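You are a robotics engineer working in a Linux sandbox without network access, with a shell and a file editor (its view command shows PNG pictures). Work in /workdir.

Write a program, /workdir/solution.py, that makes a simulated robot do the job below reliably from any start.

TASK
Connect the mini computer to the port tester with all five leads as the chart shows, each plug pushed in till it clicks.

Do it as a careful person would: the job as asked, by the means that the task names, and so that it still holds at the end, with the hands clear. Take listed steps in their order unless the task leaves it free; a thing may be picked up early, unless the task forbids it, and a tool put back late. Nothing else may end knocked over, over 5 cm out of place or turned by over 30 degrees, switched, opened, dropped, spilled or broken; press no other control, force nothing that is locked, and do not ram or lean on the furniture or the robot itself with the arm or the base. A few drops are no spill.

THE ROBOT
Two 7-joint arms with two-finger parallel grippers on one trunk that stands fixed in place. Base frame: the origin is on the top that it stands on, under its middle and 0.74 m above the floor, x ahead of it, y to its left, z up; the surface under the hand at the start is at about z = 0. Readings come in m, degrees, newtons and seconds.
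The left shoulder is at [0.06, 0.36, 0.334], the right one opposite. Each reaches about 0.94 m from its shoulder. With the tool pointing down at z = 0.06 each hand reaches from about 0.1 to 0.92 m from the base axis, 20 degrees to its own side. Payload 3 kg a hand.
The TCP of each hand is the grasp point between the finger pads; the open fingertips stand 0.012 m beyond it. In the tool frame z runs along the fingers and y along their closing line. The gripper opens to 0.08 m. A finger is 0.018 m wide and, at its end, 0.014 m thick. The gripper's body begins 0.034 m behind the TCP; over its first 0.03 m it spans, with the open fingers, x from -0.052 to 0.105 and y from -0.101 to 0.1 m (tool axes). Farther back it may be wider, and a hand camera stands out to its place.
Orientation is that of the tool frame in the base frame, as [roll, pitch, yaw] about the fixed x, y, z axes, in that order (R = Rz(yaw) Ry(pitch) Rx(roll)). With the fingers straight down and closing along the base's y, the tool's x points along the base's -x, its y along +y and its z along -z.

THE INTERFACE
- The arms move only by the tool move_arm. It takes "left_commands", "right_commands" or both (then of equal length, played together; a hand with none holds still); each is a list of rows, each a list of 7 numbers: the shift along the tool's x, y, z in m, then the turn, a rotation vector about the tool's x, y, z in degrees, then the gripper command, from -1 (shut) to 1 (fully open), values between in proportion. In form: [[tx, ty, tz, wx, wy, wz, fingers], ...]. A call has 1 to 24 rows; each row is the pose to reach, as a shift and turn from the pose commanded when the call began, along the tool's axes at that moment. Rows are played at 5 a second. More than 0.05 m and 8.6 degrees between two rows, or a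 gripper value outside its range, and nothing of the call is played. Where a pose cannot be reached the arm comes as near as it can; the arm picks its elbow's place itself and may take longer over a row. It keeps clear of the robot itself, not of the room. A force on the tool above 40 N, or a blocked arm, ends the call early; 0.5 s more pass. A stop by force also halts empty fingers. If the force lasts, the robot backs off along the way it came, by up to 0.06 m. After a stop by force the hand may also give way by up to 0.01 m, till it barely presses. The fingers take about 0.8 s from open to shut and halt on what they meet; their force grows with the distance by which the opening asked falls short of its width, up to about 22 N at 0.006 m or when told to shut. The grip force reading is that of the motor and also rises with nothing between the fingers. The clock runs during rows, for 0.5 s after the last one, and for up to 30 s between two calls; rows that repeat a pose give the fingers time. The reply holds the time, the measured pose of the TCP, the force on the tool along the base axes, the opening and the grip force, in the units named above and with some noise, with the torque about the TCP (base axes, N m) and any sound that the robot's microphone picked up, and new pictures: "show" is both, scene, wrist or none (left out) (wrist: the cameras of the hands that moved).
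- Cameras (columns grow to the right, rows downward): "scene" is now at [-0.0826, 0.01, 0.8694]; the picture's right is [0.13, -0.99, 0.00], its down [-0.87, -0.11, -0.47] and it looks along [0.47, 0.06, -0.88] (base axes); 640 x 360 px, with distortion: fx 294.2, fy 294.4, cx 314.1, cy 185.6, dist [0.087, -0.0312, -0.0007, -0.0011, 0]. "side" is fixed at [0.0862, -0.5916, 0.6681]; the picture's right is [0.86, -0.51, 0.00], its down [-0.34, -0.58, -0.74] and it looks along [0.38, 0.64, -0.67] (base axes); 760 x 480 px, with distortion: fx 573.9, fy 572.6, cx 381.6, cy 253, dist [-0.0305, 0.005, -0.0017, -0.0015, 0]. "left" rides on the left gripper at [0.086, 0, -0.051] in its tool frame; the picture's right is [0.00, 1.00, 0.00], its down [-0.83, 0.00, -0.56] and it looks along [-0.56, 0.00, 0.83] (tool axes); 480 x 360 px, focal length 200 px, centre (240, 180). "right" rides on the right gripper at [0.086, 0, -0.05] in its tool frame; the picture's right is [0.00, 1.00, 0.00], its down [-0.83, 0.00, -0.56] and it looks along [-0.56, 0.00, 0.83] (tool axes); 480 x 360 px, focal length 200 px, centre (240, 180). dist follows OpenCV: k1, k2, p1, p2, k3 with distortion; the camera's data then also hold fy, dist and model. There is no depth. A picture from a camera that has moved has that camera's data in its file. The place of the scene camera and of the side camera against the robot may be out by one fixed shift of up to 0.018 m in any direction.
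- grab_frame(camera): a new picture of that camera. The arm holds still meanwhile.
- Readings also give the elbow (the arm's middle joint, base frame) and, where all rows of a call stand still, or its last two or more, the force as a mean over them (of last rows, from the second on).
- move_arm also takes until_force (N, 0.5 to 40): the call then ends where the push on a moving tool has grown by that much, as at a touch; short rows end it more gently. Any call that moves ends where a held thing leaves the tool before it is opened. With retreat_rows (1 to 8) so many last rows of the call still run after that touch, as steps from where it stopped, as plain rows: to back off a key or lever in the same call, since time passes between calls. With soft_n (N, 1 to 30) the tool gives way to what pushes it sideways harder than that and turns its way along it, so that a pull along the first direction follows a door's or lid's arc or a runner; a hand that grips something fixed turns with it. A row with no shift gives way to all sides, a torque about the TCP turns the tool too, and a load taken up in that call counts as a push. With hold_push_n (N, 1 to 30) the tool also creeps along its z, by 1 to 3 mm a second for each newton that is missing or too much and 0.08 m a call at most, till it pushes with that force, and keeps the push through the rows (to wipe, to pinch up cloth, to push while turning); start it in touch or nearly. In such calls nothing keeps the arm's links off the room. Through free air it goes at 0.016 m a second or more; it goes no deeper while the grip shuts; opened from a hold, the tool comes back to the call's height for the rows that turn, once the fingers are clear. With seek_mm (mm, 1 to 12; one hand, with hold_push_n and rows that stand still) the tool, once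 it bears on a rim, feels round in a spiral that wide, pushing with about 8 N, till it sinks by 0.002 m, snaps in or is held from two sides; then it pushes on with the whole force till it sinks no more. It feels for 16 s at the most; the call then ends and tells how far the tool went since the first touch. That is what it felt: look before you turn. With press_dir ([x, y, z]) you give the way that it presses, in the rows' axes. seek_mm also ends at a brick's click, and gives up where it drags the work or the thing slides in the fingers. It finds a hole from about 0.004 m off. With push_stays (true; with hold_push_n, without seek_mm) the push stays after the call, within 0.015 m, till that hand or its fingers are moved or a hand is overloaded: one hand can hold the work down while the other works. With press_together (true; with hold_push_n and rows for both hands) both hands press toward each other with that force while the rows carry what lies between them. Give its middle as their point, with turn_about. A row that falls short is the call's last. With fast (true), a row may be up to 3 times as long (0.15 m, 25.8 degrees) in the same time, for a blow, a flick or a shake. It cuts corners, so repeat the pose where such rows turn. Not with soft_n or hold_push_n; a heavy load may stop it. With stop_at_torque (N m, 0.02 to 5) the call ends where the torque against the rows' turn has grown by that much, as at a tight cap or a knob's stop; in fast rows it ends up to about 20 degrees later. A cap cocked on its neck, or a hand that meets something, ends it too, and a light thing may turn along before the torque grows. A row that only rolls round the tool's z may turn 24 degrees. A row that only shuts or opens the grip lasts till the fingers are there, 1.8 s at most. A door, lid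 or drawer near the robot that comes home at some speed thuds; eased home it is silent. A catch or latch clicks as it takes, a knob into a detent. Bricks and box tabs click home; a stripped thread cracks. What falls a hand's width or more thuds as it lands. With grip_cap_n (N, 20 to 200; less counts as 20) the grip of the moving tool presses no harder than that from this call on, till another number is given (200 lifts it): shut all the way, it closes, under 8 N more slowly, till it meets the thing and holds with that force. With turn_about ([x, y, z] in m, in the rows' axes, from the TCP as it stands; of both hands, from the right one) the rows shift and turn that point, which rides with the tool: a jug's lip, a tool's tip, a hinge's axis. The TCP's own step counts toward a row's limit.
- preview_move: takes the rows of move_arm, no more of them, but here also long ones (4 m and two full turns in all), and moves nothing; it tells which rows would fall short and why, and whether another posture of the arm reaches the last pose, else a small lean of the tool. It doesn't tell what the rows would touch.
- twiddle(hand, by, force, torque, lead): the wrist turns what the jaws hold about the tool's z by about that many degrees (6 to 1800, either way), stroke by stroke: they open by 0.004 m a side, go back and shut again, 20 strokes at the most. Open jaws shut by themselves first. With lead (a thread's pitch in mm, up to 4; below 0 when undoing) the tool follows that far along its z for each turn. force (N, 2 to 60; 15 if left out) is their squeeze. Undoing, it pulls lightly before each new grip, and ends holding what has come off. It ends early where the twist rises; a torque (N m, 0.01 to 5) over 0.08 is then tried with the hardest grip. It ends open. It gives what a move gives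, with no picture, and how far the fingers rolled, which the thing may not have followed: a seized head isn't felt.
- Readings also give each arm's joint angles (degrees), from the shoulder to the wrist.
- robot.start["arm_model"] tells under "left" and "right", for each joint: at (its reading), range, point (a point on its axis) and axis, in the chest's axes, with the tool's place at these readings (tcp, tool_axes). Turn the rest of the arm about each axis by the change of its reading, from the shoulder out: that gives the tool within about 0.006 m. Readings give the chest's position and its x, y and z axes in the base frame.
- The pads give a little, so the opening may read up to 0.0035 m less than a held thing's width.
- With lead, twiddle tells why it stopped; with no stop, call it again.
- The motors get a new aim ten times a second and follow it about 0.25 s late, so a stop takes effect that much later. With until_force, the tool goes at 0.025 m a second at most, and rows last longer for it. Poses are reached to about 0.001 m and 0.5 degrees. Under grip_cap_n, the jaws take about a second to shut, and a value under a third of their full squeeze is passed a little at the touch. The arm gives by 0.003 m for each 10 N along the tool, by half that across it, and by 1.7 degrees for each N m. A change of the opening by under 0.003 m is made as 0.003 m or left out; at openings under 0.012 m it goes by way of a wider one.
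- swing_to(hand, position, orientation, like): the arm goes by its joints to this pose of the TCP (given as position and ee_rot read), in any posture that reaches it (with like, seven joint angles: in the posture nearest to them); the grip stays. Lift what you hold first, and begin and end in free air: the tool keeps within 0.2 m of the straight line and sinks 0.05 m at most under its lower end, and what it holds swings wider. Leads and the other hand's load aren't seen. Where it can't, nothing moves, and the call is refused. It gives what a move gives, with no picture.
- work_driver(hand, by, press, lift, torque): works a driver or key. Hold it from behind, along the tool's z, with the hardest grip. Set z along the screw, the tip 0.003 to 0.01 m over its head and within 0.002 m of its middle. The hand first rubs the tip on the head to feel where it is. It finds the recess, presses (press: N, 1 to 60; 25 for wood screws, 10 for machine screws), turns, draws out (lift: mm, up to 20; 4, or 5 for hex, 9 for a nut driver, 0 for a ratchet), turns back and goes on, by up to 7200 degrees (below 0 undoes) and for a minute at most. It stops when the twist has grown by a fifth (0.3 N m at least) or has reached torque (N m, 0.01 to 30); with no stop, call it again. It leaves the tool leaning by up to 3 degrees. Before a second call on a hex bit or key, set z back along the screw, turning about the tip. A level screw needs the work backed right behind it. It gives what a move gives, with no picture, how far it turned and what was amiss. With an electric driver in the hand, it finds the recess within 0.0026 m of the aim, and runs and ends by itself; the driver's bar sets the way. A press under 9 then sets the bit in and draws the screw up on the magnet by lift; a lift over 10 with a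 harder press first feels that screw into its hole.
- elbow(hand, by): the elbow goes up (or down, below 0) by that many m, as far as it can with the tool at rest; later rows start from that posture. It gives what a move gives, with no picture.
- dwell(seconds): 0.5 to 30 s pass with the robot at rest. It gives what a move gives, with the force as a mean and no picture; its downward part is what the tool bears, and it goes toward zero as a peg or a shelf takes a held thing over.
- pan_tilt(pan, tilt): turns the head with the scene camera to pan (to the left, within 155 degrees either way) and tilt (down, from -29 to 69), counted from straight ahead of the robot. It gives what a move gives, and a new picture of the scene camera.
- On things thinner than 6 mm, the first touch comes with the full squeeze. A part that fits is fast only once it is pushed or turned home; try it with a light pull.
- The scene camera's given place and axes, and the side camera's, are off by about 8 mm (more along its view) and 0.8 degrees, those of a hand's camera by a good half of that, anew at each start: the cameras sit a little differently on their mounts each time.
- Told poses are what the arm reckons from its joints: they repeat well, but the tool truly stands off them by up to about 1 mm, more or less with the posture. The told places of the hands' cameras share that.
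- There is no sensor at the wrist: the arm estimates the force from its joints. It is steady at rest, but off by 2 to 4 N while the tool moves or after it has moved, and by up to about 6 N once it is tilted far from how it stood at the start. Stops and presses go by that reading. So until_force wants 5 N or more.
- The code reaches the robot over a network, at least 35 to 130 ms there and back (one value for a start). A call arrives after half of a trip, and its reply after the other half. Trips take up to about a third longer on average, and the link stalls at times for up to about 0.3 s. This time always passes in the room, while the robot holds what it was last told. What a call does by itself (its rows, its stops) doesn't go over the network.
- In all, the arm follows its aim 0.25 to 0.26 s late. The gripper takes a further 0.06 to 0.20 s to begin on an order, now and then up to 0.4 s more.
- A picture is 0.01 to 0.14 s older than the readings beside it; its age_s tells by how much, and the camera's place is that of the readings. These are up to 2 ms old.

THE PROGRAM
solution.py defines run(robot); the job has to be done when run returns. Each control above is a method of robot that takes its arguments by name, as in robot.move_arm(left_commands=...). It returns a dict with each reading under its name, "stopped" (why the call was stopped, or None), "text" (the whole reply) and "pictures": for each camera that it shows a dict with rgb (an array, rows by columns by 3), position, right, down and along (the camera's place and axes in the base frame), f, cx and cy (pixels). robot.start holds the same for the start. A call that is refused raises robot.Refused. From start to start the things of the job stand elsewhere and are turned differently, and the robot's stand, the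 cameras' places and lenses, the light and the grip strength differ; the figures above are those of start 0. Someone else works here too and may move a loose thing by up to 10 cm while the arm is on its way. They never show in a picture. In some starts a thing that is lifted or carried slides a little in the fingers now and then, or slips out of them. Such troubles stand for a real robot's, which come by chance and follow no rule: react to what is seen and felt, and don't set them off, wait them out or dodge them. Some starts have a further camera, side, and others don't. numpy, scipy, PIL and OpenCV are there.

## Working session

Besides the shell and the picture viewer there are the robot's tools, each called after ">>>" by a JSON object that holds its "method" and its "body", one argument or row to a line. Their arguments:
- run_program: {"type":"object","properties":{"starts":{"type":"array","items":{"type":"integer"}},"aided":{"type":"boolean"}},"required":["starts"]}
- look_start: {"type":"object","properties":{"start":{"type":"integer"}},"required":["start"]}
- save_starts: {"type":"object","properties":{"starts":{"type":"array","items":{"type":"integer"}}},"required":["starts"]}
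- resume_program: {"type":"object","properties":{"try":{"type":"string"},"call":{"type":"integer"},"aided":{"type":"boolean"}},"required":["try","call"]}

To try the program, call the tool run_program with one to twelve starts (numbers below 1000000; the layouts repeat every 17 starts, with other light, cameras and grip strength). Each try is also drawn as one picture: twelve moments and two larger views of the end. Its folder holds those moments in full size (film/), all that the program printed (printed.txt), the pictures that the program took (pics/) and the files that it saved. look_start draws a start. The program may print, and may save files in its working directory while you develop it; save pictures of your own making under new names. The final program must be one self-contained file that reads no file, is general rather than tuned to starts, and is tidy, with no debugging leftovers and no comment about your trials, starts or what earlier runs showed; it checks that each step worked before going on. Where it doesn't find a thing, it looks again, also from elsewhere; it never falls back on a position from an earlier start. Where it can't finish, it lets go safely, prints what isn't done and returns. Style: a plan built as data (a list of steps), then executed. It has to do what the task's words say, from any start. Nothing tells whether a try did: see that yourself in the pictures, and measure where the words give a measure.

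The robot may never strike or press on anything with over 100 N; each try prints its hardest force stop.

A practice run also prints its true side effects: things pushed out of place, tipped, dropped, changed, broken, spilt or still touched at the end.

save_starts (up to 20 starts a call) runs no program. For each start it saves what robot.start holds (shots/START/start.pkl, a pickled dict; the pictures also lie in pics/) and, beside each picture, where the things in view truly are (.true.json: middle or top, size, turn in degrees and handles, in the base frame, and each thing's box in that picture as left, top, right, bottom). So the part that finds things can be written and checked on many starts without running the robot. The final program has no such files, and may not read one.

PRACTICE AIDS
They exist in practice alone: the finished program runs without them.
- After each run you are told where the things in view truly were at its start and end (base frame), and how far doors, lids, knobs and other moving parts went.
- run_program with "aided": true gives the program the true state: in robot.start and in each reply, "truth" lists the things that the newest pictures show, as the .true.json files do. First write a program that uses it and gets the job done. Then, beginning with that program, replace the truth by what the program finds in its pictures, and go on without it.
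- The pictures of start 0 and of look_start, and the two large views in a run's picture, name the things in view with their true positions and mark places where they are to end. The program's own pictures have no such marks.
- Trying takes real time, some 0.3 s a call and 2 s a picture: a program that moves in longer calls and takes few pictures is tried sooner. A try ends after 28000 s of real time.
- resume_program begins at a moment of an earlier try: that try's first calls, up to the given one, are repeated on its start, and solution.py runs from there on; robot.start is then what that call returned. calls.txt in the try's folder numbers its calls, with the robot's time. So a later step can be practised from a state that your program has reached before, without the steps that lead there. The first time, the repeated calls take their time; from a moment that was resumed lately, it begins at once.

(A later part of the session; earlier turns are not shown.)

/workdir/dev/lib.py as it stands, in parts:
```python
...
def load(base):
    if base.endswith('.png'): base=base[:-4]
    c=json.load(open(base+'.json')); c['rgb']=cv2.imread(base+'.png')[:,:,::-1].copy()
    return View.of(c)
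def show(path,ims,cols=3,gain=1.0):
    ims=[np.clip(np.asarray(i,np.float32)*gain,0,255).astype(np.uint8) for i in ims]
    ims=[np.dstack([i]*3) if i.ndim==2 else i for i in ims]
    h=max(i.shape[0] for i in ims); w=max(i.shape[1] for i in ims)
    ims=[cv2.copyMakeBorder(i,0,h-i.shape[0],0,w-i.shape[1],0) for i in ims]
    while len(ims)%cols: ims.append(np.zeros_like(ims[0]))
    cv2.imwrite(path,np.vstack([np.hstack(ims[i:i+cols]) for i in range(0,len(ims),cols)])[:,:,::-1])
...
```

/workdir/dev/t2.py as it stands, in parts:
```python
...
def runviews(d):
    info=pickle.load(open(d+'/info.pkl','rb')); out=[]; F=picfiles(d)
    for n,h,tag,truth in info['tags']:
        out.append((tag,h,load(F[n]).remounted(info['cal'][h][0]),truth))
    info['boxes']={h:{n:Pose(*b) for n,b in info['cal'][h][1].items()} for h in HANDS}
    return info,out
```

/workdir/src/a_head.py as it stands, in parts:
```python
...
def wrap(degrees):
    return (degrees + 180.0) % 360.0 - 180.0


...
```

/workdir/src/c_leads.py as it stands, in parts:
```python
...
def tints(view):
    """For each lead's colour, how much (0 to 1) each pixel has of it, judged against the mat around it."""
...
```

```bash
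cd /workdir; cat src/c_leads.py src/e_arm.py
```

```text
# ---------------------------------------------------------------- finding the leads

FINGER_ROW = 228
MAT_LOW, MAT_HIGH = np.array([0.1, -0.55]), np.array([0.56, 0.55])


def tints(view):
    """For each lead's colour, how much (0 to 1) each pixel has of it, judged against the mat around it."""
    rgb = view.rgb + 4
    smooth = np.log(cv2.GaussianBlur(rgb, (0, 0), 1.0))
    hue = smooth[..., ::2] - smooth[..., 1:2]
    greenish = hue[(hue.max(-1) < -0.03) & (hue.min(-1) > -0.4)]
    hue -= np.median(greenish, 0) if len(greenish) else 0.0
    bare = cv2.erode((np.linalg.norm(hue, axis=-1) < 0.08).astype(np.float32), np.ones((3, 3)))
    weighted = np.dstack([rgb * bare[..., None], bare])
    spread = cv2.GaussianBlur(weighted, (0, 0), 7) + 0.01 * cv2.blur(weighted, (101, 101)) + 1e-9
    r, g, b = np.moveaxis(cv2.GaussianBlur(rgb, (0, 0), 0.6) * spread[..., 3:] / spread[..., :3], -1, 0)
    share = {"red": (r - 1.25 * np.maximum(g, b) + 0.2) / 1.1, "blue": (b - 1.15 * np.maximum(r, g) + 0.1) / 0.65,
             "green": (g - np.maximum(r, b) - 0.03) / 0.36, "white": (np.minimum(np.minimum(r, g), b) - 1.15) / 0.7}
    share = {colour: np.clip(value, 0, 1) for colour, value in share.items()}
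    other = cv2.dilate(np.max(list(share.values()), 0), np.ones((3, 3)))
    greyness = np.clip(hue @ np.float32([4.6, 2.9]), 0, 1)
    darkness = np.clip((1.25 - g) / 0.35, 0, 1) * greyness * (0.9 + np.clip((0.95 - g) / 0.2, 0, 1.5))
    share["black"] = np.clip(darkness, 0, 1) * np.clip(1 - 3 * other, 0, 1)
    return {colour: value.astype(np.float32) for colour, value in share.items()}


@dataclass(eq=False)
class Plug:
    """A loose plug; its frame lies in the middle of its body, with x towards the nose."""
    colour: str
    pose: Pose
    score: float = 0.0

    @property
    def kind(self):
        return KINDS[self.colour]

    @property
    def points(self):
        """Points that cover its body, nose and strain relief."""
        kind = self.kind
        body = level_grid(np.linspace(-0.5, 0.5, 9) * kind.body, np.linspace(-0.5, 0.5, 5) * kind.width)
        ends = level_grid(np.linspace(-kind.body / 2 - 0.009, kind.body / 2 + kind.nose, 14), [-0.003, 0.003])
        return self.pose.apply(np.concatenate([body.reshape(-1, 3), ends.reshape(-1, 3)]))


def plug_pattern(kind):
    """Points around a plug and the weight with which its colour there speaks for the plug."""
    half, side, span = kind.body / 2, kind.width / 2, np.linspace
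    parts = [(span(0.002 - half, half - 0.002, 9), span(0.0015 - side, side - 0.0015, 4), 1.0),
             (span(-half, half, 7), [-side - 0.005, side + 0.005], -0.8),
             (span(half + kind.nose, half + kind.nose + 0.015, 5) + 0.004, span(-0.004, 0.004, 3), -0.7),
             (span(half + 0.004, half + kind.nose, 3), [-side, 0.0, side], -0.2),
             (span(-half - 0.022, -half - 0.004, 6), [-0.001, 0.001], 0.35),
             (span(-half - 0.014, -half - 0.006, 3), [-0.008, 0.008], -0.25)]
    points = [level_grid(xs, ys).reshape(-1, 3) for xs, ys, _ in parts]
    return np.concatenate(points), np.concatenate([np.full(len(p), part[2] / len(p)) for p, part in zip(points, parts)])


def outline_contrast(view, tint, kind, pose):
    """How much more of its colour lies just inside than just outside the outline of a plug's body."""
    half = np.array([kind.body, kind.width, kind.height]) / 2
    hull = cv2.convexHull(view.project(pose.apply(corners(-half, half))).astype(np.float32))[:, 0]
    edges = np.roll(hull, -1, 0) - hull
    lengths = np.linalg.norm(edges, axis=1) + 1e-6
    outward = np.stack([edges[:, 1], -edges[:, 0]], 1) / lengths[:, None]
    rim = hull[:, None] + edges[:, None] * np.linspace(0.08, 0.92, 9)[:, None]
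    across = np.array([-2.6, -1.6, -0.6, 0.6, 1.6, 2.6])
    pixels = rim[:, :, None] + outward[:, None, None] * across[:, None]
    contrast = sample(tint, pixels.reshape(len(hull), -1, 2)).reshape(pixels.shape[:3]) @ -np.sign(across) / 3
    return contrast.mean(1) @ lengths / lengths.sum()


def fit_plug(view, tint, kind, pose, leeway):
    """The pose near this one whose outline fits best; `leeway` is the likely error in each shift and turn."""
    def merit(x):
        return outline_contrast(view, tint, kind, pose.nudged(x * leeway)) - 0.01 * x @ x

    x = np.zeros(6)
    for size in (0.8, 0.8, 0.4, 0.4, 0.2, 0.2, 0.1, 0.05):
        for axis in np.eye(6)[np.flatnonzero(leeway)]:
            x = max((x + k * size * axis for k in (0, -1, 1, -2, 2)), key=merit)
    return pose.nudged(x * leeway), merit(x)


class Scene:
    """The loose plugs and, for each lead, points on its cable, as seen in some views."""

    def __init__(self, views, boxes, plugged):
        self.cell = 0.001
        grid = level_grid(*map(np.arange, MAT_LOW, MAT_HIGH, [self.cell] * 2), 0.004)
        maps = {colour: np.zeros(grid.shape[:2], np.float32) for colour in KINDS}
        nearest = np.full(grid.shape[:2], np.inf)
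        source, tinted = np.zeros(grid.shape[:2], int), [tints(view) for view in views]
        for index, view in enumerate(views):
            pixels, distance = view.project(grid), np.linalg.norm(grid - view.pose.p, axis=-1)
            better = (sample(self.open_mat(view, boxes, plugged), pixels) > 0.5) & (distance < nearest)
            better &= view.inside(pixels) & (distance < 0.55)
            nearest[better], source[better] = distance[better], index
            for colour, tint in tinted[index].items():
                maps[colour][better] = sample(tint, pixels)[better]
        self.plugs = [plug for colour in KINDS for plug in
                      self.find_plugs(maps[colour], colour)[:2 - sum(done == colour for done, _ in plugged)]]
        for plug in self.plugs:
            cell = np.clip((plug.pose.p[:2] - MAT_LOW) // self.cell, 0, np.array(source.shape) - 1).astype(int)
            index = source[tuple(cell)]
            plug.pose, _ = fit_plug(views[index], tinted[index][plug.colour], plug.kind, plug.pose,
                                    [0.003, 0.002, 0, 0, 0, 0.06])
        self.cables = {colour: self.cable(grid[::2, ::2][maps[colour][::2, ::2] > 0.5], colour) for colour in KINDS}

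    @staticmethod
    def open_mat(view, boxes, plugged):
        """The pixels that show neither the fingers, nor the boxes, nor a plug in its socket."""
        mask = np.ones(view.rgb.shape[:2], np.float32)
        mask[FINGER_ROW:] = 0
        blocks = [(boxes[name], [-0.002, -0.103, 0], [0.3, 0.103, box["height"] + 0.002]) for name, box in BOXES.items()]
        blocks += [(box, [0.008, -0.13, 0], [0.3, 0.13, 0.01]) for box in boxes.values()]
        blocks += [(boxes[name], SOCKETS[name, CHART[colour]] - [0.034, 0.012, 0.008],
                    SOCKETS[name, CHART[colour]] + [0, 0.012, 0.008]) for colour, name in plugged]
        for frame, low, high in blocks:
            points = frame.apply(np.linspace(corners(low, high), corners(low, high)[::-1], 40).reshape(-1, 3))
            points = points[view.pose.local(points)[:, 2] > 0.01]
            if len(points):
                cv2.fillConvexPoly(mask, cv2.convexHull(view.project(points).round().astype(np.int32)), 0)
        return mask

    def find_plugs(self, tint, colour):
        """The places in a map that look like a plug of this colour, the likeliest first."""
        points, weights = plug_pattern(KINDS[colour])
        thick = cv2.GaussianBlur(tint, (0, 0), 4)
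        peaks = np.argwhere((thick == cv2.dilate(thick, np.ones((15, 15)))) & (thick > 0.38))
        soft, found = cv2.GaussianBlur(tint, (0, 0), 1), []
        for peak in sorted(peaks, key=lambda p: -thick[tuple(p)])[:25]:
            best = np.r_[MAT_LOW + peak * self.cell, 0.0]
            for shift, angles in ((0.004, np.arange(0, 360, 15)), (0.0016, [-8, -4, 0, 4, 8]), (0.0005, [-2, -1, 0, 1, 2])):
                steps = np.arange(-2, 3) * shift
                tries = best + np.array(list(product(steps, steps, angles)))
                spots = (tries[:, :1] + 1j * tries[:, 1:2]
                         + np.exp(1j * np.radians(tries[:, 2:])) * (points[:, 0] + 1j * points[:, 1]))
                scores = sample(soft, (np.dstack([spots.imag, spots.real]) - MAT_LOW[::-1]) / self.cell) @ weights
                best = tries[scores.argmax()]
            found.append(Plug(colour, Pose([*best[:2], KINDS[colour].height / 2], turn("z", best[2])), scores.max()))
        plugs = []
        for plug in sorted(found, key=lambda plug: -plug.score):
            if plug.score > 0.6 and all(np.linalg.norm(plug.pose.p - other.pose.p) > 0.03 for other in plugs):
                plugs.append(plug)
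        return plugs

    def cable(self, points, colour):
        """These points without those that belong to a plug; a metal nose can look white or black."""
        for plug in self.plugs:
            x, y, _ = plug.pose.local(points).T
            half = plug.kind.body / 2
            rear = -half - 0.004 if plug.colour == colour else half - 0.002 if colour in ("white", "black") else np.inf
            points = points[~((x > rear) & (x < half + plug.kind.nose + 0.005) & (abs(y) < plug.kind.width / 2 + 0.004))]
        return points

# ---------------------------------------------------------------- the arms

class Arm:
    """One arm with its gripper and its hand camera."""

    def __init__(self, rig, hand):
        self.rig, self.hand, self.side = rig, hand, SIDE[hand]
        self.opening = 0.08
        self.mount = np.zeros(6)
        self.boxes = None
        self.parked = False
        self.shoulder = np.array(rig.robot.start["arm_model"][hand]["point"][0]) + rig.reply["chest position"]

    def reading(self, name):
        return self.rig.reply[f"{self.hand}_{name}"]

    @property
    def pose(self):
        return Pose(self.reading("position"), turn("xyz", self.reading("ee_rot")))

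    @property
    def width(self):
        return self.reading("gripper_width")

    def row(self, start, pose):
        step = start.inverse() @ pose
        fingers = np.clip(self.opening / 0.04 - 1, -1, 1)
        return [float(v) for v in (*step.p, *Rotation.from_matrix(step.R).as_rotvec(degrees=True), fingers)]

    def play(self, rows, **options):
        self.parked = False
        return self.rig.call("move_arm", **{f"{self.hand}_commands": rows}, **options)

    def move(self, *goals, step=0.04, swivel=8.0, rest=2, **options):
        """Go through the goals in straight lines; returns why the arm stopped early, or None."""
        path, here = [], self.pose
        for goal in goals:
            leg = here.inverse() @ goal
            spin = Rotation.from_matrix(leg.R).as_rotvec()
            count = int(max(1, np.ceil(np.linalg.norm(leg.p) / step), np.ceil(np.degrees(np.linalg.norm(spin)) / swivel)))
            path += [here.nudged(np.r_[leg.p, spin] * k / count) for k in range(1, count + 1)]
            here = goal
        path += [here] * rest
        for part in np.array_split(np.arange(len(path)), -(-len(path) // 24)):
            start = self.pose
            stopped = self.play([self.row(start, path[i]) for i in part], **options)["stopped"]
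            if stopped:
                return stopped
            if self.off(path[part[-1]]) > 0.006:
                return "the pose is out of reach"
        return None

    def off(self, goal):
        """How far the tool is from a pose, a degree counting as a millimetre."""
        pose = self.pose
        return max(np.linalg.norm(pose.p - goal.p), angle_between(pose.R, goal.R) / 1000)

    def go(self, *goals, **options):
        stopped = self.move(*goals, **options)
        if stopped:
            raise Setback(f"the {self.hand} arm stopped: {stopped}")

    def posture(self, pose):
        """Rough joint angles for a pose, with the elbow up and the wrist unflipped."""
        reach = pose.p - 0.2 * pose.R[:, 2] - self.shoulder
        azimuth = np.degrees(np.arctan2(reach[1], reach[0]))
        far = np.hypot(reach[0], reach[1])
        lift, bend = np.interp(far, [0.25, 0.5, 0.8], [-25, 10, 65]), np.interp(far, [0.25, 0.5, 0.8], [170, 135, 35])
        twist = wrap(azimuth - pose.heading - 180 + 45 * self.side)  - 45 * self.side
        return [float(v) for v in (-self.side * azimuth, lift, 0, bend, 0, 45, -self.side * twist)]

    def swing(self, pose):
        """Go to a pose in free air by the joints, which keeps the arm's posture plain."""
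        self.parked = False
        angles = Rotation.from_matrix(pose.R).as_euler("xyz", degrees=True)
        try:
            reply = self.rig.call("swing_to", hand=self.hand, position=pose.p.tolist(), orientation=angles.tolist(),
                                  like=self.posture(pose))
        except self.rig.robot.Refused as refusal:
            raise Setback(f"the {self.hand} arm cannot swing there: {refusal}")
        if reply["stopped"] or self.off(pose) > 0.01:
            raise Setback(f"the {self.hand} arm stopped: {reply['stopped']}")

    def grip(self, opening):
        self.opening = opening
        self.play([self.row(self.pose, self.pose)] * 2)

    def look(self):
        return View.of(self.rig.robot.grab_frame(camera=self.hand)["pictures"][self.hand]).remounted(self.mount)

    def park(self):
        if not self.parked:
            self.swing(Pose([self.shoulder[0] + 0.32, self.shoulder[1], 0.5], tool_down()))
            self.parked = True


class Rig:
    """The robot and its newest readings."""

    def __init__(self, robot):
        self.robot, self.reply = robot, robot.start
        self.arms = {hand: Arm(self, hand) for hand in HANDS}

    def call(self, control, **arguments):
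        self.reply = getattr(self.robot, control)(**arguments)
        return self.reply
```

```bash
cd /workdir; cat dev/watch.py dev/lib.py dev/x_hook.py dev/t2.py dev/t4.py
```

```text
# ---- development watchdog
import time as _time, pickle as _pickle
class Budget(BaseException): pass
class Watch:
    def __init__(s, robot, calls, secs):
        s._r, s._calls, s._secs, s._t0, s._n = robot, calls, secs, _time.time(), 0
        s.start, s.Refused = robot.start, robot.Refused
        s.log = []; s.spent = {}
    def __getattr__(s, name):
        f = getattr(s._r, name)
        def g(**kw):
            s._n += 1
            if s._n > s._calls or _time.time() - s._t0 > s._secs: raise Budget()
            t = _time.time()
            try: r = f(**kw)
            finally:
                e = s.spent.setdefault(name, [0, 0.0]); e[0] += 1; e[1] += _time.time() - t
            s.log.append((s._n, name, kw, {k: ({c: {a: b for a, b in p.items() if a != 'rgb'} for c, p in v.items()} if k == 'pictures' else v) for k, v in r.items() if k != 'text' or name == 'preview_move'}))
            return r
        return g
    def done(s):
        _pickle.dump(s.log, open('log.pkl', 'wb'))
        print('real %.0f s' % (_time.time() - s._t0), {k: (v[0], round(v[1])) for k, v in s.spent.items()})
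import glob, json, pickle, sys, os
exec(''.join(open(f).read() for f in sorted(glob.glob('/workdir/src/*.py'))))
def load(base):
    if base.endswith('.png'): base=base[:-4]
    c=json.load(open(base+'.json')); c['rgb']=cv2.imread(base+'.png')[:,:,::-1].copy()
    return View.of(c)
def show(path,ims,cols=3,gain=1.0):
    ims=[np.clip(np.asarray(i,np.float32)*gain,0,255).astype(np.uint8) for i in ims]
    ims=[np.dstack([i]*3) if i.ndim==2 else i for i in ims]
    h=max(i.shape[0] for i in ims); w=max(i.shape[1] for i in ims)
    ims=[cv2.copyMakeBorder(i,0,h-i.shape[0],0,w-i.shape[1],0) for i in ims]
    while len(ims)%cols: ims.append(np.zeros_like(ims[0]))
    cv2.imwrite(path,np.vstack([np.hstack(ims[i:i+cols]) for i in range(0,len(ims),cols)])[:,:,::-1])
np.set_printoptions(precision=2,suppress=True,linewidth=160)

def collect(robot):
    rig = Rig(robot); A = rig.arms; tags = []
    def snap(a, tag):
        r = robot.grab_frame(camera=a.hand); tags.append((robot._n, a.hand, tag, r.get('truth')))
        return View.of(r['pictures'][a.hand]).remounted(a.mount)
    def plugs():
        return [t for t in robot.grab_frame(camera='scene')['truth'] if 'plug' in t['name']]
    def brief(t): return '%s %s h%d t%d' % (t['name'], t['centre'], wrap(t['yaw'] + 90), t['tilt'])
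    for a in A.values():
        a.go(Pose([min(a.pose.p[0], 0.5), a.pose.p[1], a.pose.p[2] + 0.08], tool_down()), rest=0); a.park()
    truth = plugs()
    boxes = None
    for a in A.values():
        mid = 0.03 if boxes is None else (boxes['computer'].p[1] + boxes['tester'].p[1]) / 2
        a.swing(Pose([0.30, mid, 0.17], tool_down())); a.go(a.pose)
        v = snap(a, 'acq'); boxes, score = search_boxes(v)
        S = [(v, find_holes(v, boxes, 0.006))]
        boxes, mount, e = calibrate(S, boxes, np.zeros(6))
        s = a.side
        panel = Pose((boxes['computer'].p + boxes['tester'].p) / 2, boxes['computer'].R)
        for x, y, z, yaw, lean in [(-0.05, 0.112 * s, 0.075, 0, 20), (-0.075, 0.14 * s, 0.11, -35 * s, 10), (-0.075, -0.03 * s, 0.11, -35 * s, 15), (-0.05, -0.112 * s, 0.075, 0, 20), (-0.075, -0.15 * s, 0.11, 35 * s, 10)]:
            a.go(panel @ Pose([x, y, z], tool_down(yaw, lean)), rest=3)
            v = View.of(robot.grab_frame(camera=a.hand)['pictures'][a.hand]); S.append((v, find_holes(v.remounted(mount), boxes, 0.009)))
            boxes, mount, e = calibrate(S, boxes, mount)
        print(a.hand, score, [len(k[1]) for k in S], [(b.p * 1000).round(1) for b in boxes.values()], (mount[:3] * 1000).round(1), np.degrees(mount[3:]).round(2), e)
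        a.mount, a.boxes = mount, boxes
        def survey():
            for k in (-1, 1):
                a.go(panel @ Pose([-0.02, 0.21 * s * k, 0.22], tool_down(0, -25))); snap(a, 'survey')
        a.go(a.pose.shifted([0, 0, 0.08]), rest=0); survey()
        a.park()
    _pickle.dump(dict(tags=tags, truth=truth, cal={h: (A[h].mount, {n: (b.p, b.R) for n, b in A[h].boxes.items()}) for h in HANDS}), open('info.pkl', 'wb'))
    for a in A.values():
        near = [t for t in truth if t['centre'][0] > panel.p[0] - 0.11 and 0 < -a.side * (t['centre'][1] - panel.p[1]) < 0.245]
        near.sort(key=lambda t: t['centre'][0])
        if not near: continue
        a.opening = 0.0
        a.swing(panel @ Pose([-0.06, -0.15 * a.side, 0.2], tool_down(0, -25)))
        for t in near[:3]:
            try:
                def close(c):
                    a.go(Pose([min(c[0] + 0.04, panel.p[0] + 0.02), c[1], 0.12], tool_down(0, -25))); snap(a, 'close')
                    return min([k for k in tags[-1][3] if k['name'] == t['name']], key=lambda k: np.hypot(*np.subtract(k['centre'], c)[:2]))
                t = close(t['centre']); print('before', brief(t))
                c = np.array(t['centre']); q = c - 0.040 * towards(t['yaw'] + 90)
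                x = min(q[0] + 0.014, panel.p[0] - 0.016)
                low = Pose([x, q[1], 0.0155], tool_down(0, 20))
                a.go(Pose([min(x, panel.p[0] - 0.04), q[1], 0.11], low.R), Pose([min(x, panel.p[0] - 0.04), q[1], 0.05], low.R), low.shifted(0.015 * UP))
                print(' down', a.move(low, step=0.004, until_force=8), a.pose.p - low.p, a.reading('contact_force'), 'gap', panel.p[0] - x)
                a.go(low.shifted([-0.06, 0, 0]), step=0.01)
                robot.grab_frame(camera='side')
                a.go(a.pose.shifted([0.005, 0, 0.1]), rest=0)
                t2 = close(c - [0.03, 0, 0]); print('after ', brief(t2))
            except (Setback, ValueError) as ex:
                print(ex); a.move(a.pose.shifted([-0.01, 0, 0.1]))
        a.opening = 0.08
        a.go(a.pose.shifted([0, 0, 0.08]), rest=0); s = a.side; survey(); a.park()
    _pickle.dump(dict(tags=tags, truth=truth, cal={h: (A[h].mount, {n: (b.p, b.R) for n, b in A[h].boxes.items()}) for h in HANDS}), open('info.pkl', 'wb'))

def run(robot):
    w = Watch(robot, 260, 900)
    try: collect(w)
    except Budget: print('BUDGET')
    finally: w.done()
exec(open('/workdir/dev/lib.py').read())
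def picfiles(d):
    """call number -> picture file"""
    L=pickle.load(open(d+'/log.pkl','rb'))
    files=[f for f in sorted(glob.glob(d+'/pics/*.png'),key=lambda f:int(f.split('/')[-1].split('_')[0])) if not f.split('/')[-1].startswith('000')]
    calls=[n for n,name,kw,r in L if r.get('pictures')]
    assert len(calls)==len(files),(len(calls),len(files))
    return dict(zip(calls,files))
def runviews(d):
    info=pickle.load(open(d+'/info.pkl','rb')); out=[]; F=picfiles(d)
    for n,h,tag,truth in info['tags']:
        out.append((tag,h,load(F[n]).remounted(info['cal'][h][0]),truth))
    info['boxes']={h:{n:Pose(*b) for n,b in info['cal'][h][1].items()} for h in HANDS}
    return info,out
exec(open('/workdir/dev/t2.py').read())
import time
BGR={'black':(0,0,0),'blue':(40,80,255),'white':(255,255,255),'red':(255,30,30),'green':(30,230,30)}
def draw(sc,truth=(),scale=900):
    im=np.full((int(0.46*scale),int(1.1*scale),3),120,np.uint8)
    px=lambda p:(int((0.55-p[1])*scale),int((0.56-p[0])*scale))
    for c,P in sc.cables.items():
        for p in P: cv2.circle(im,px(p),1,BGR[c],-1)
    for pl in sc.plugs:
        k=pl.kind; q=pl.pose.apply(corners([-k.body/2,-k.width/2,0],[k.body/2,k.width/2,0]))
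        cv2.fillConvexPoly(im,cv2.convexHull(np.int32([px(p) for p in q])),BGR[pl.colour]); cv2.line(im,px(pl.pose.p),px(pl.pose.apply([k.body/2+k.nose,0,0])),(255,255,0),1)
        cv2.putText(im,'%.2f'%pl.score,px(pl.pose.p+[0.01,0,0]),0,0.4,(255,255,0),1)
    for t in truth:
        if 'plug' in t['name']: cv2.circle(im,px(t['centre']),22,(255,0,255),1)
    return im
def truepose(t):
    c=t['name'].split()[0]; k=KINDS[c]
    return Pose(np.array(t['centre'])-k.nose/2*towards(t['yaw']+90),turn('z',t['yaw']+90))
def compare(sc,truth):
    out=[]
    for pl in sc.plugs:
        T=[truepose(t) for t in truth if t['name']==pl.colour+' plug']
        if not T: out.append((pl.colour,pl.score,np.full(3,99.))); continue
        t=min(T,key=lambda t:np.linalg.norm(t.p-pl.pose.p))
        out.append((pl.colour,pl.score,np.r_[t.local(pl.pose.p)[:2]*1000,wrap(pl.pose.heading-t.heading)]))
    return out
if __name__=='__main__':
  ims=[];E=[]
  for s in (17,25,31,19,20,24,29):
    info,vs=runviews('/workdir/runs/006_start%d'%s)
    sv=[x for x in vs if x[0]=='survey']
    for i in range(0,len(sv),2):
        t=time.time(); sc=Scene([sv[i][2],sv[i+1][2]],info['boxes'][sv[i][1]],set()); t=time.time()-t
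        truth=sv[i][3]+sv[i+1][3]+(info['truth'] if i<4 else [])
        c=compare(sc,truth); E+=[e for _,_,e in c if abs(e).max()<15]
        print(s,i,'%.1fs'%t,len(sc.plugs),'min score %.2f'%min(p.score for p in sc.plugs),[(a,round(b,2),e.round(0)) for a,b,e in c if abs(e[:2]).max()>3.5 or abs(e[2])>5])
        if i==2 or i==len(sv)-2: ims.append(draw(sc,truth,700))
  print(np.mean(E,0),np.std(E,0))
  show('/workdir/v/a.png',ims[:12],2)
```

View /workdir/start0/pics/000_side.png

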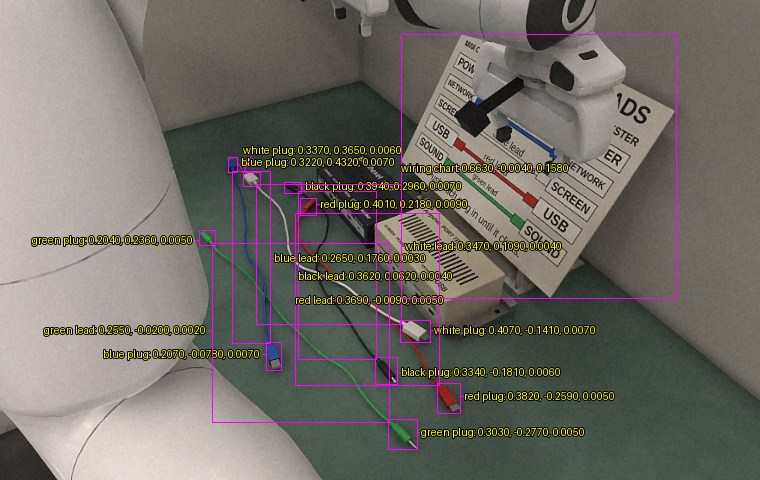

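```bash
cd /workdir; python dev/t4.py; cat shots/0/pics/000_scene.true.json | head -60; ls shots/0 shots/0/pics
```

```text
17 0 0.3s 10 min score 0.90 []
17 2 0.3s 10 min score 0.82 []
17 4 0.3s 10 min score 0.84 []
17 6 0.3s 10 min score 0.84 []
25 0 0.3s 10 min score 0.90 [('blue', np.float64(1.26), array([-4.,  1., -3.])), ('white', np.float64(1.23), array([ 4., -0.,  2.]))]
25 2 0.3s 10 min score 0.89 [('blue', np.float64(1.24), array([-4., -1., -2.]))]
25 4 0.3s 10 min score 0.88 [('black', np.float64(0.88), array([-1., -2., -5.])), ('blue', np.float64(1.24), array([-4.,  0., -3.]))]
25 6 0.3s 10 min score 0.83 [('blue', np.float64(1.26), array([-4., -1., -0.]))]
31 0 0.3s 10 min score 0.69 [('black', np.float64(0.69), array([-4., -2., -1.]))]
31 2 0.3s 10 min score 0.76 [('black', np.float64(0.76), array([-4., -3.,  0.]))]
31 4 0.3s 10 min score 0.72 []
31 6 0.3s 10 min score 0.78 [('black', np.float64(0.83), array([6., 1., 1.])), ('black', np.float64(0.78), array([-1.,  0., -6.]))]
19 0 0.3s 10 min score 0.70 [('black', np.float64(0.7), array([ 1.,  2., -5.])), ('green', np.float64(1.27), array([  3.,   8., -70.])), ('green', np.float64(1.26), array([ 1., -3., 46.]))]
19 2 0.3s 10 min score 0.74 [('black', np.float64(0.74), array([-3.,  2., -6.])), ('green', np.float64(1.27), array([  5.,   6., -69.])), ('green', np.float64(1.24), array([ 1., -6., 48.]))]
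19 4 0.3s 10 min score 0.74 [('green', np.float64(1.27), array([ 13.,  -5., 137.])), ('green', np.float64(1.25), array([  3.,   5., -54.]))]
20 0 0.3s 9 min score 0.85 []
20 2 0.3s 10 min score 0.61 [('blue', np.float64(0.61), array([ -41.,   -6., -175.]))]
20 4 0.3s 9 min score 0.83 [('black', np.float64(0.83), array([-3., -1.,  5.]))]
24 0 0.3s 10 min score 0.75 [('black', np.float64(0.75), array([-4.,  0., -1.]))]
24 2 0.3s 10 min score 0.84 []
24 4 0.3s 10 min score 0.75 [('black', np.float64(0.75), array([-4.,  1.,  0.])), ('blue', np.float64(0.98), array([ -1.,   3., -11.]))]
29 0 0.3s 10 min score 0.90 [('black', np.float64(0.9), array([6., 2., 0.]))]
29 2 0.3s 10 min score 0.79 [('black', np.float64(0.83), array([ 4., -1.,  1.]))]
29 4 0.3s 10 min score 0.87 [('black', np.float64(0.91), array([4., 2., 1.]))]
[-0.07 -0.02 -0.22] [1.77 1.42 1.61]
{"time_s": 0.0, "things": [{"name": "black lead", "centre": [0.362, 0.062, 0.004], "corners": [[0.333, -0.154, 0.006], [0.333, -0.154, 0.006], [0.401, 0.269, 0.01], [0.401, 0.269, 0.01]], "top_z": 0.01, "box": [253, 173, 377, 210]}, {"name": "black plug", "centre": [0.394, 0.296, 0.007], "size": [0.011, 0.011, 0.04], "yaw": 14.0, "tilt": 83, "foot_top_z": [-0.001, 0.014], "box": [239, 174, 253, 179]}, {"name": "black plug", "centre": [0.334, -0.181, 0.006], "size": [0.011, 0.011, 0.04], "yaw": -177.0, "tilt": 90, "foot_top_z": [0.0, 0.011], "box": [377, 208, 393, 212]}, {"name": "blue lead", "centre": [0.265, 0.176, 0.003], "corners": [[0.212, -0.051, 0.007], [0.212, -0.051, 0.007], [0.316, 0.405, 0.007], [0.316, 0.405, 0.007]], "top_z": 0.007, "box": [206, 193, 343, 242]}, {"name": "blue plug", "centre": [0.322, 0.432, 0.007], "size": [0.015, 0.013, 0.039], "yaw": -13.0, "tilt": 90, "foot_top_z": [0.0, 0.013], "box": [192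, 187, 206, 195]}, {"name": "blue plug", "centre": [0.207, -0.078, 0.007], "size": [0.015, 0.013, 0.039], "yaw": 169.0, "tilt": 90, "foot_top_z": [0.0, 0.013], "box": [343, 239, 359, 248]}, {"name": "white lead", "centre": [0.347, 0.109, 0.004], "corners": [[0.34, 0.338, 0.006], [0.397, -0.115, 0.008], [0.397, -0.115, 0.008], [0.34, 0.338, 0.006]], "top_z": 0.008, "box": [228, 189, 367, 206]}, {"name": "white plug", "centre": [0.337, 0.365, 0.006], "size": [0.02, 0.011, 0.039], "yaw": 6.0, "tilt": 90, "foot_top_z": [0.0, 0.011], "box": [213, 186, 228, 192]}, {"name": "white plug", "centre": [0.407, -0.141, 0.007], "size": [0.02, 0.011, 0.039], "yaw": -160.0, "tilt": 88, "foot_top_z": [0.0, 0.015], "box": [366, 184, 381, 192]}, {"name": "red lead", "centre": [0.369, -0.009, 0.005], "corners": [[0.364, 0.192, 0.007], [0.384, -0.233, 0.005], [0.384, -0.233, 0.005], [0.378, 0.204, 0.009]], "top_z": 0.011, "box": [270, 183, 403, 199]}, {"name": "red plug", "centre": [0.401, 0.218, 0.009], "size": [0.016, 0.009, 0.037], "yaw": -57.0, "tilt": 90, "foot_top_z": [0.0, 0.017], "box": [265, 172, 272, 184]}, {"name": "red plug", "centre": [0.382, -0.259, 0.005], "size": [0.016, 0.009, 0.037], "yaw": 176.0, "tilt": 90, "foot_top_z": [0.0, 0.009], "box": [402, 195, 417, 202]}, {"name": "green lead", "centre": [0.255, -0.02, 0.002], "corners": [[0.209, 0.207, 0.005], [0.297, -0.248, 0.005], [0.297, -0.248, 0.005], [0.209, 0.207, 0.005]], "top_z": 0.005, "box": [259, 221, 408, 233]}, {"name": "green plug", "centre": [0.204, 0.236, 0.005], "size": [0.01, 0.01, 0.042], "yaw": 10.0, "tilt": 90, "foot_top_z": [0.0, 0.01], "box": [242, 230, 260, 234]}, {"name": "green plug", "centre": [0.303, -0.277, 0.005], "size": [0.01, 0.01, 0.042], "yaw": -169.0, "tilt": 90, "foot_top_z": [0.0, 0.01], "box":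 [408, 221, 425, 225]}, {"name": "wiring chart", "centre": [0.663, -0.004, 0.158], "size": [0.42, 0.145, 0.316], "yaw": -90.0, "tilt": 0, "foot_top_z": [0.0, 0.316], "box": [279, 26, 410, 142]}]}shots/0:
pics
start.pkl

shots/0/pics:
000_left.json
000_left.png
000_left.true.json
000_right.json
000_right.png
000_right.true.json
000_scene.json
000_scene.png
000_scene.true.json
000_side.json
000_side.png
000_side.true.json
```

View /workdir/v/a.png

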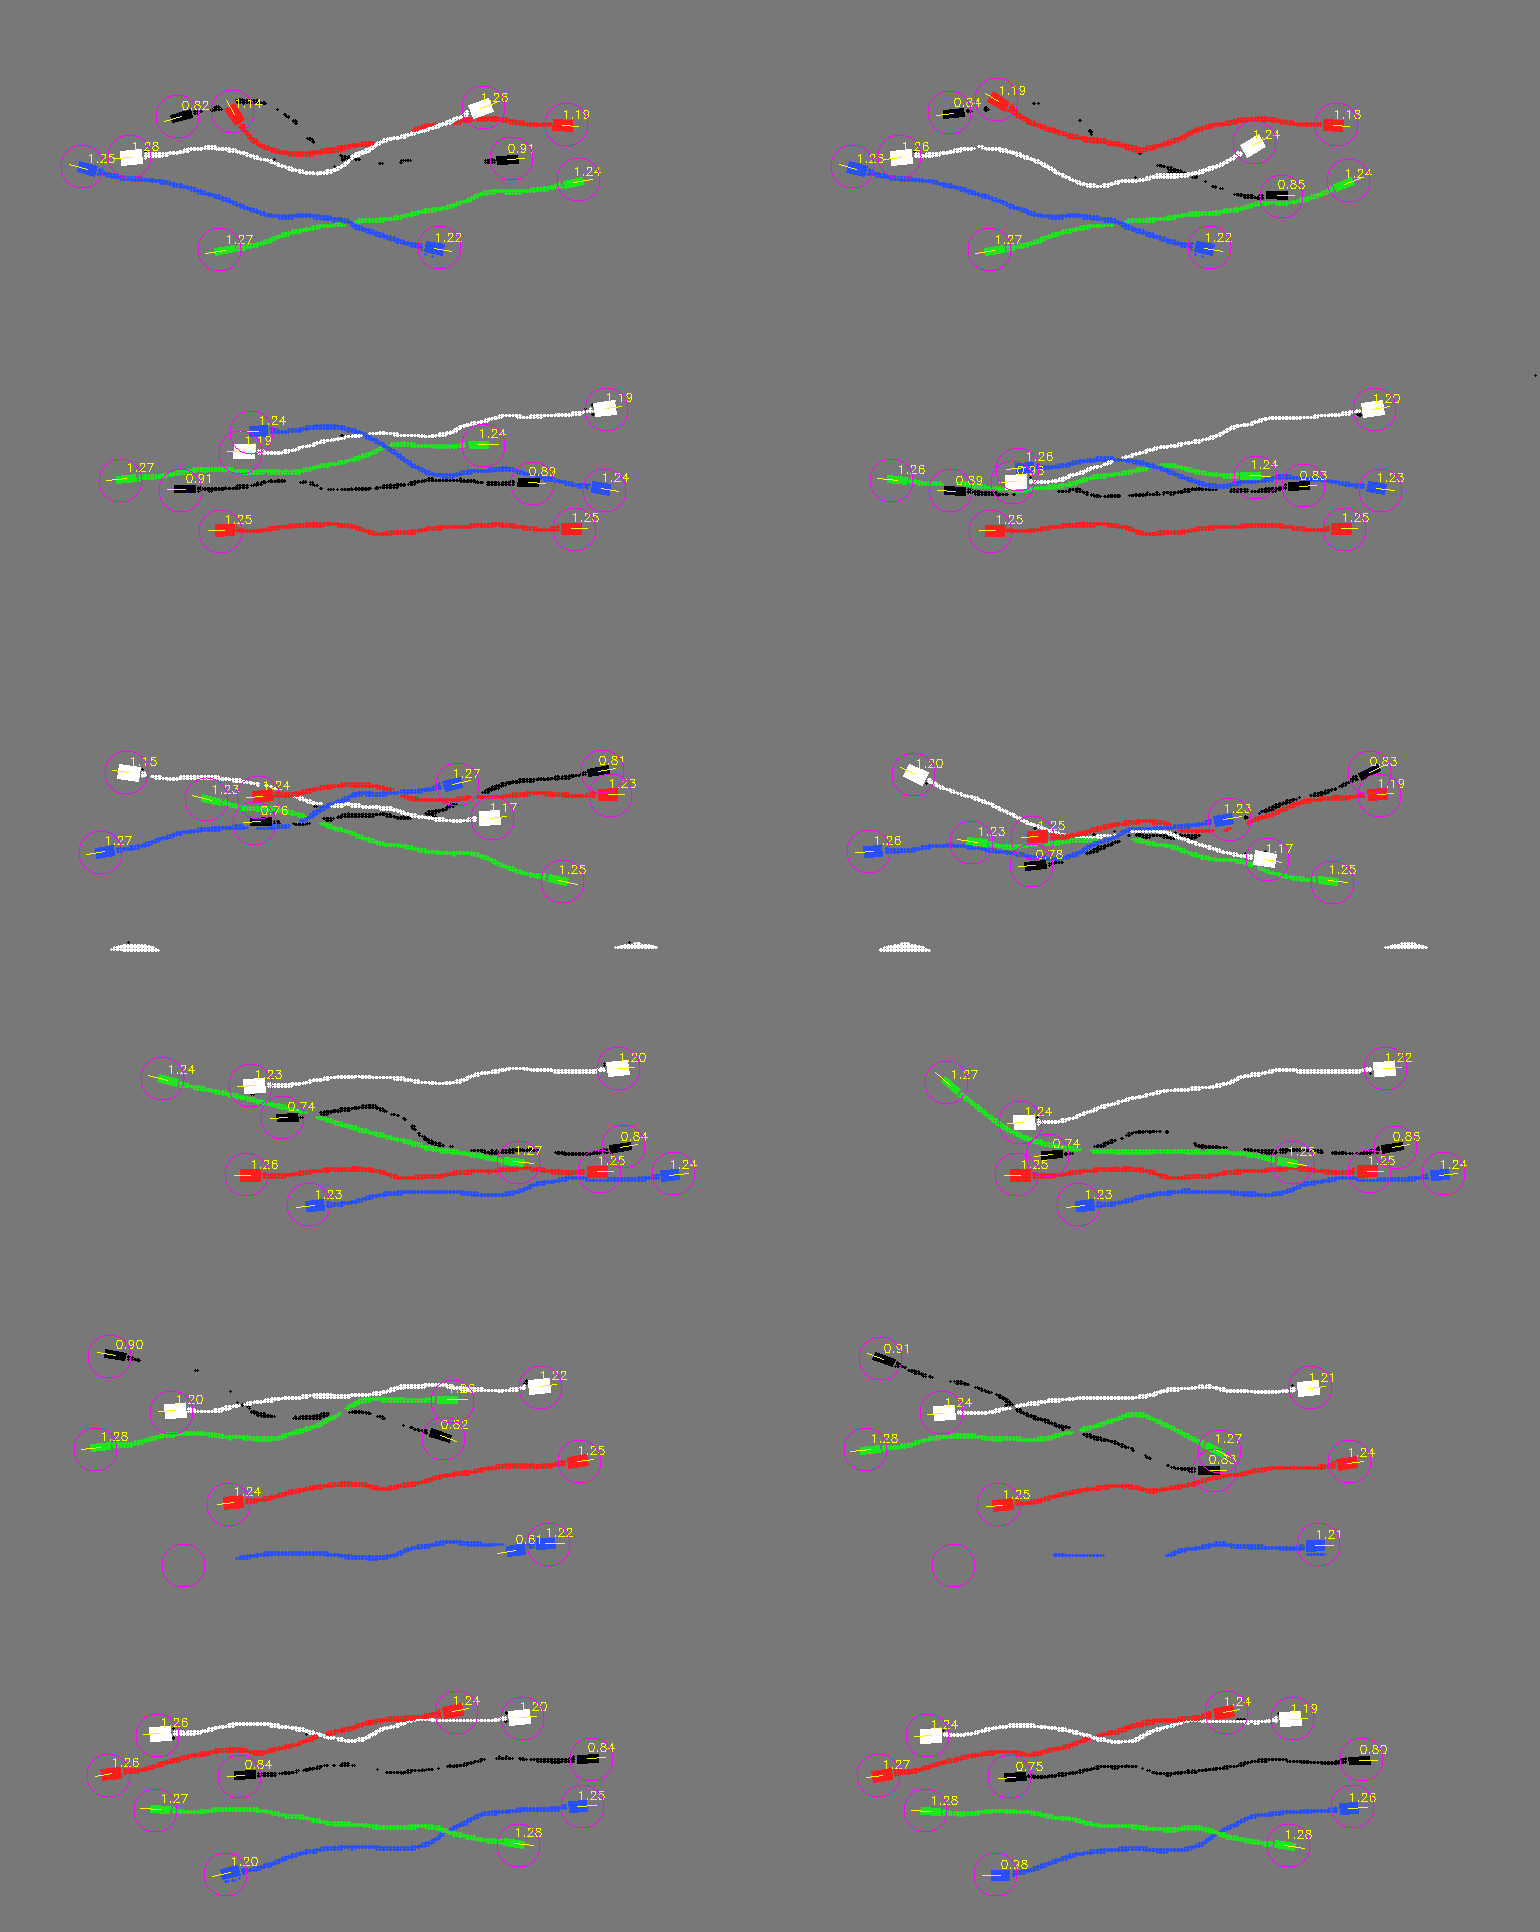

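```bash
cd /workdir; cat > dev/lay.py <<'E'
exec(open('/workdir/dev/lib.py').read())
for s in range(17):
    T=json.load(open('/workdir/shots/%d/pics/000_scene.true.json'%s))['things']
    st=pickle.load(open('/workdir/shots/%d/start.pkl'%s,'rb'))
    names=set(t['name'] for t in T if 'plug' not in t['name'] and 'lead' not in t['name'])
    P=[t for t in T if 'plug' in t['name']]
    print(s,len(P),names, [t['centre'][:2] for t in T if t['name']=='wiring chart'])
    for side in (1,-1):
        print('   ',' | '.join('%s %.3f %.3f h%d'%(t['name'][:3],t['centre'][0],t['centre'][1],wrap(t['yaw']+90)) for t in sorted(P,key=lambda t:-t['centre'][0]) if (t['centre'][1]-0.05)*side>0))
E
python dev/lay.py
```

```text
0 10 {'wiring chart'} [[0.663, -0.004]]
    red 0.401 0.218 h33 | bla 0.394 0.296 h104 | whi 0.337 0.365 h96 | blu 0.322 0.432 h77 | gre 0.204 0.236 h100
    whi 0.407 -0.141 h-70 | red 0.382 -0.259 h-94 | bla 0.334 -0.181 h-87 | gre 0.303 -0.277 h-79 | blu 0.207 -0.078 h-101
1 10 {'wiring chart'} [[0.603, -0.017]]
    whi 0.382 0.262 h84 | gre 0.353 0.328 h84 | bla 0.275 0.177 h91 | blu 0.233 0.148 h88 | red 0.154 0.153 h97
    whi 0.330 -0.263 h-96 | gre 0.300 -0.191 h-96 | bla 0.283 -0.326 h-89 | red 0.246 -0.339 h-86 | blu 0.183 -0.369 h-96
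2 10 {'wiring chart'} [[0.661, -0.05]]
    gre 0.399 0.318 h27 | whi 0.389 0.193 h93 | bla 0.344 0.147 h97 | red 0.262 0.199 h90 | blu 0.219 0.110 h95
    whi 0.413 -0.334 h-87 | bla 0.302 -0.340 h-80 | gre 0.280 -0.191 h-26 | red 0.267 -0.306 h-90 | blu 0.263 -0.412 h-84
3 10 {'wiring chart'} [[0.664, 0.021]]
    bla 0.462 0.393 h81 | whi 0.382 0.305 h91 | gre 0.329 0.414 h98 | red 0.251 0.223 h97 | blu 0.164 0.288 h93
    whi 0.418 -0.222 h-85 | gre 0.398 -0.096 h-91 | bla 0.345 -0.084 h-107 | red 0.312 -0.278 h-83 | blu 0.194 -0.234 h-87
4 10 {'port tester'} []
    whi 0.385 0.424 h88 | bla 0.344 0.283 h96 | gre 0.303 0.326 h84 | red 0.263 0.228 h96 | blu 0.209 0.374 h85
    bla 0.438 -0.210 h-78 | whi 0.370 -0.100 h-91 | red 0.315 -0.273 h-84 | gre 0.244 -0.188 h-96 | blu 0.161 -0.147 h-95
5 10 {'wiring chart'} [[0.672, 0.043]]
    bla 0.409 0.220 h91 | whi 0.354 0.271 h90 | red 0.317 0.195 h91 | blu 0.238 0.378 h98 | gre 0.197 0.303 h102
    bla 0.422 -0.283 h-89 | whi 0.351 -0.256 h-90 | red 0.326 -0.310 h-89 | gre 0.288 -0.210 h-80 | blu 0.208 -0.131 h-88
6 10 {'port tester'} []
    whi 0.393 0.416 h92 | bla 0.334 0.297 h102 | gre 0.272 0.447 h90 | blu 0.224 0.352 h95 | red 0.194 0.275 h93
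    bla 0.439 -0.195 h-78 | whi 0.408 -0.111 h-87 | gre 0.276 -0.075 h-90 | blu 0.266 -0.169 h-85 | red 0.217 -0.229 h-87
7 10 {'mini computer'} []
    whi 0.381 0.325 h94 | red 0.323 0.395 h100 | bla 0.322 0.208 h93 | gre 0.274 0.329 h87 | blu 0.182 0.228 h101
    red 0.414 -0.102 h-81 | whi 0.405 -0.196 h-87 | bla 0.346 -0.295 h-87 | blu 0.279 -0.282 h-86 | gre 0.224 -0.191 h-98
8 10 {'mini computer'} []
    blu 0.402 0.191 h93 | whi 0.373 0.207 h90 | gre 0.333 0.378 h96 | bla 0.320 0.292 h91 | red 0.261 0.235 h90
    whi 0.435 -0.316 h-82 | gre 0.383 -0.140 h-89 | bla 0.329 -0.211 h-89 | blu 0.319 -0.314 h-100 | red 0.264 -0.270 h-90
9 10 {'mini computer'} []
    whi 0.435 0.388 h83 | blu 0.361 0.386 h81 | bla 0.321 0.251 h95 | gre 0.257 0.315 h86 | red 0.196 0.234 h94
    whi 0.370 -0.135 h-97 | bla 0.326 -0.253 h-90 | gre 0.272 -0.201 h-93 | blu 0.233 -0.119 h-103 | red 0.228 -0.270 h-86
10 10 {'mini computer'} []
    gre 0.394 0.406 h89 | whi 0.352 0.256 h89 | red 0.262 0.282 h98 | bla 0.244 0.195 h96 | blu 0.190 0.374 h94
    gre 0.387 -0.116 h-91 | whi 0.339 -0.271 h-91 | bla 0.300 -0.304 h-84 | red 0.255 -0.219 h-91 | blu 0.224 -0.148 h-86
11 10 {'mini computer'} []
    bla 0.444 0.381 h80 | whi 0.374 0.293 h105 | gre 0.304 0.188 h98 | red 0.264 0.199 h82 | blu 0.169 0.286 h96
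    whi 0.418 -0.226 h-84 | gre 0.378 -0.328 h-82 | bla 0.355 -0.114 h-97 | blu 0.244 -0.231 h-80 | red 0.195 -0.300 h-95
12 10 {'mini computer'} []
    whi 0.335 0.295 h87 | blu 0.312 0.409 h80 | bla 0.268 0.185 h93 | gre 0.232 0.390 h97 | red 0.209 0.219 h89
    gre 0.342 -0.115 h-89 | whi 0.301 -0.229 h-93 | bla 0.283 -0.318 h-88 | red 0.201 -0.286 h-91 | blu 0.190 -0.088 h-104
13 10 {'port tester'} []
    whi 0.359 0.448 h93 | gre 0.350 0.340 h87 | bla 0.314 0.454 h91 | red 0.263 0.422 h91 | blu 0.166 0.322 h100
    whi 0.387 -0.078 h-87 | bla 0.327 -0.050 h-88 | gre 0.325 -0.182 h-93 | red 0.269 -0.083 h-89 | blu 0.254 -0.193 h-80
14 10 {'wiring chart'} [[0.602, 0.02]]
    whi 0.376 0.369 h83 | red 0.341 0.181 h96 | gre 0.338 0.255 h78 | bla 0.303 0.186 h91 | blu 0.262 0.407 h100
    bla 0.379 -0.310 h-81 | blu 0.360 -0.104 h-81 | red 0.344 -0.322 h-90 | whi 0.311 -0.153 h-87 | gre 0.221 -0.253 h-103
15 10 {'wiring chart'} [[0.667, 0.182]]
    gre 0.397 0.320 h81 | whi 0.345 0.418 h90 | bla 0.342 0.294 h79 | red 0.252 0.328 h87 | blu 0.195 0.454 h92
    whi 0.354 -0.105 h-84 | gre 0.310 -0.191 h-94 | bla 0.243 -0.200 h-101 | blu 0.227 -0.068 h-80 | red 0.195 -0.171 h-97
16 10 {'wiring chart'} [[0.668, 0.04]]
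    whi 0.364 0.321 h94 | bla 0.351 0.215 h88 | gre 0.287 0.346 h92 | blu 0.224 0.318 h79 | red 0.136 0.177 h102
    whi 0.398 -0.205 h-86 | bla 0.332 -0.288 h-92 | gre 0.302 -0.176 h-88 | red 0.243 -0.316 h-78 | blu 0.146 -0.173 h-130
```

```bash
cd /workdir; cat > dev/t7.py <<'E'
exec(open('/workdir/dev/t2.py').read())
ims=[]
for s in (17,20,31,24):
    info,vs=runviews('/workdir/runs/006_start%d'%s)
    sv=[x for x in vs if x[0]=='survey']
    for i in (2,):
        v=sv[i][2]; t=tints(v)
        ims+= [cv2.resize(v.rgb*1.5,None,fx=1.6,fy=1.6), cv2.resize(t['black']*255,None,fx=1.6,fy=1.6)]
show('/workdir/v/a.png',ims,2)
E
python dev/t7.py
```

```text
(no output)
```

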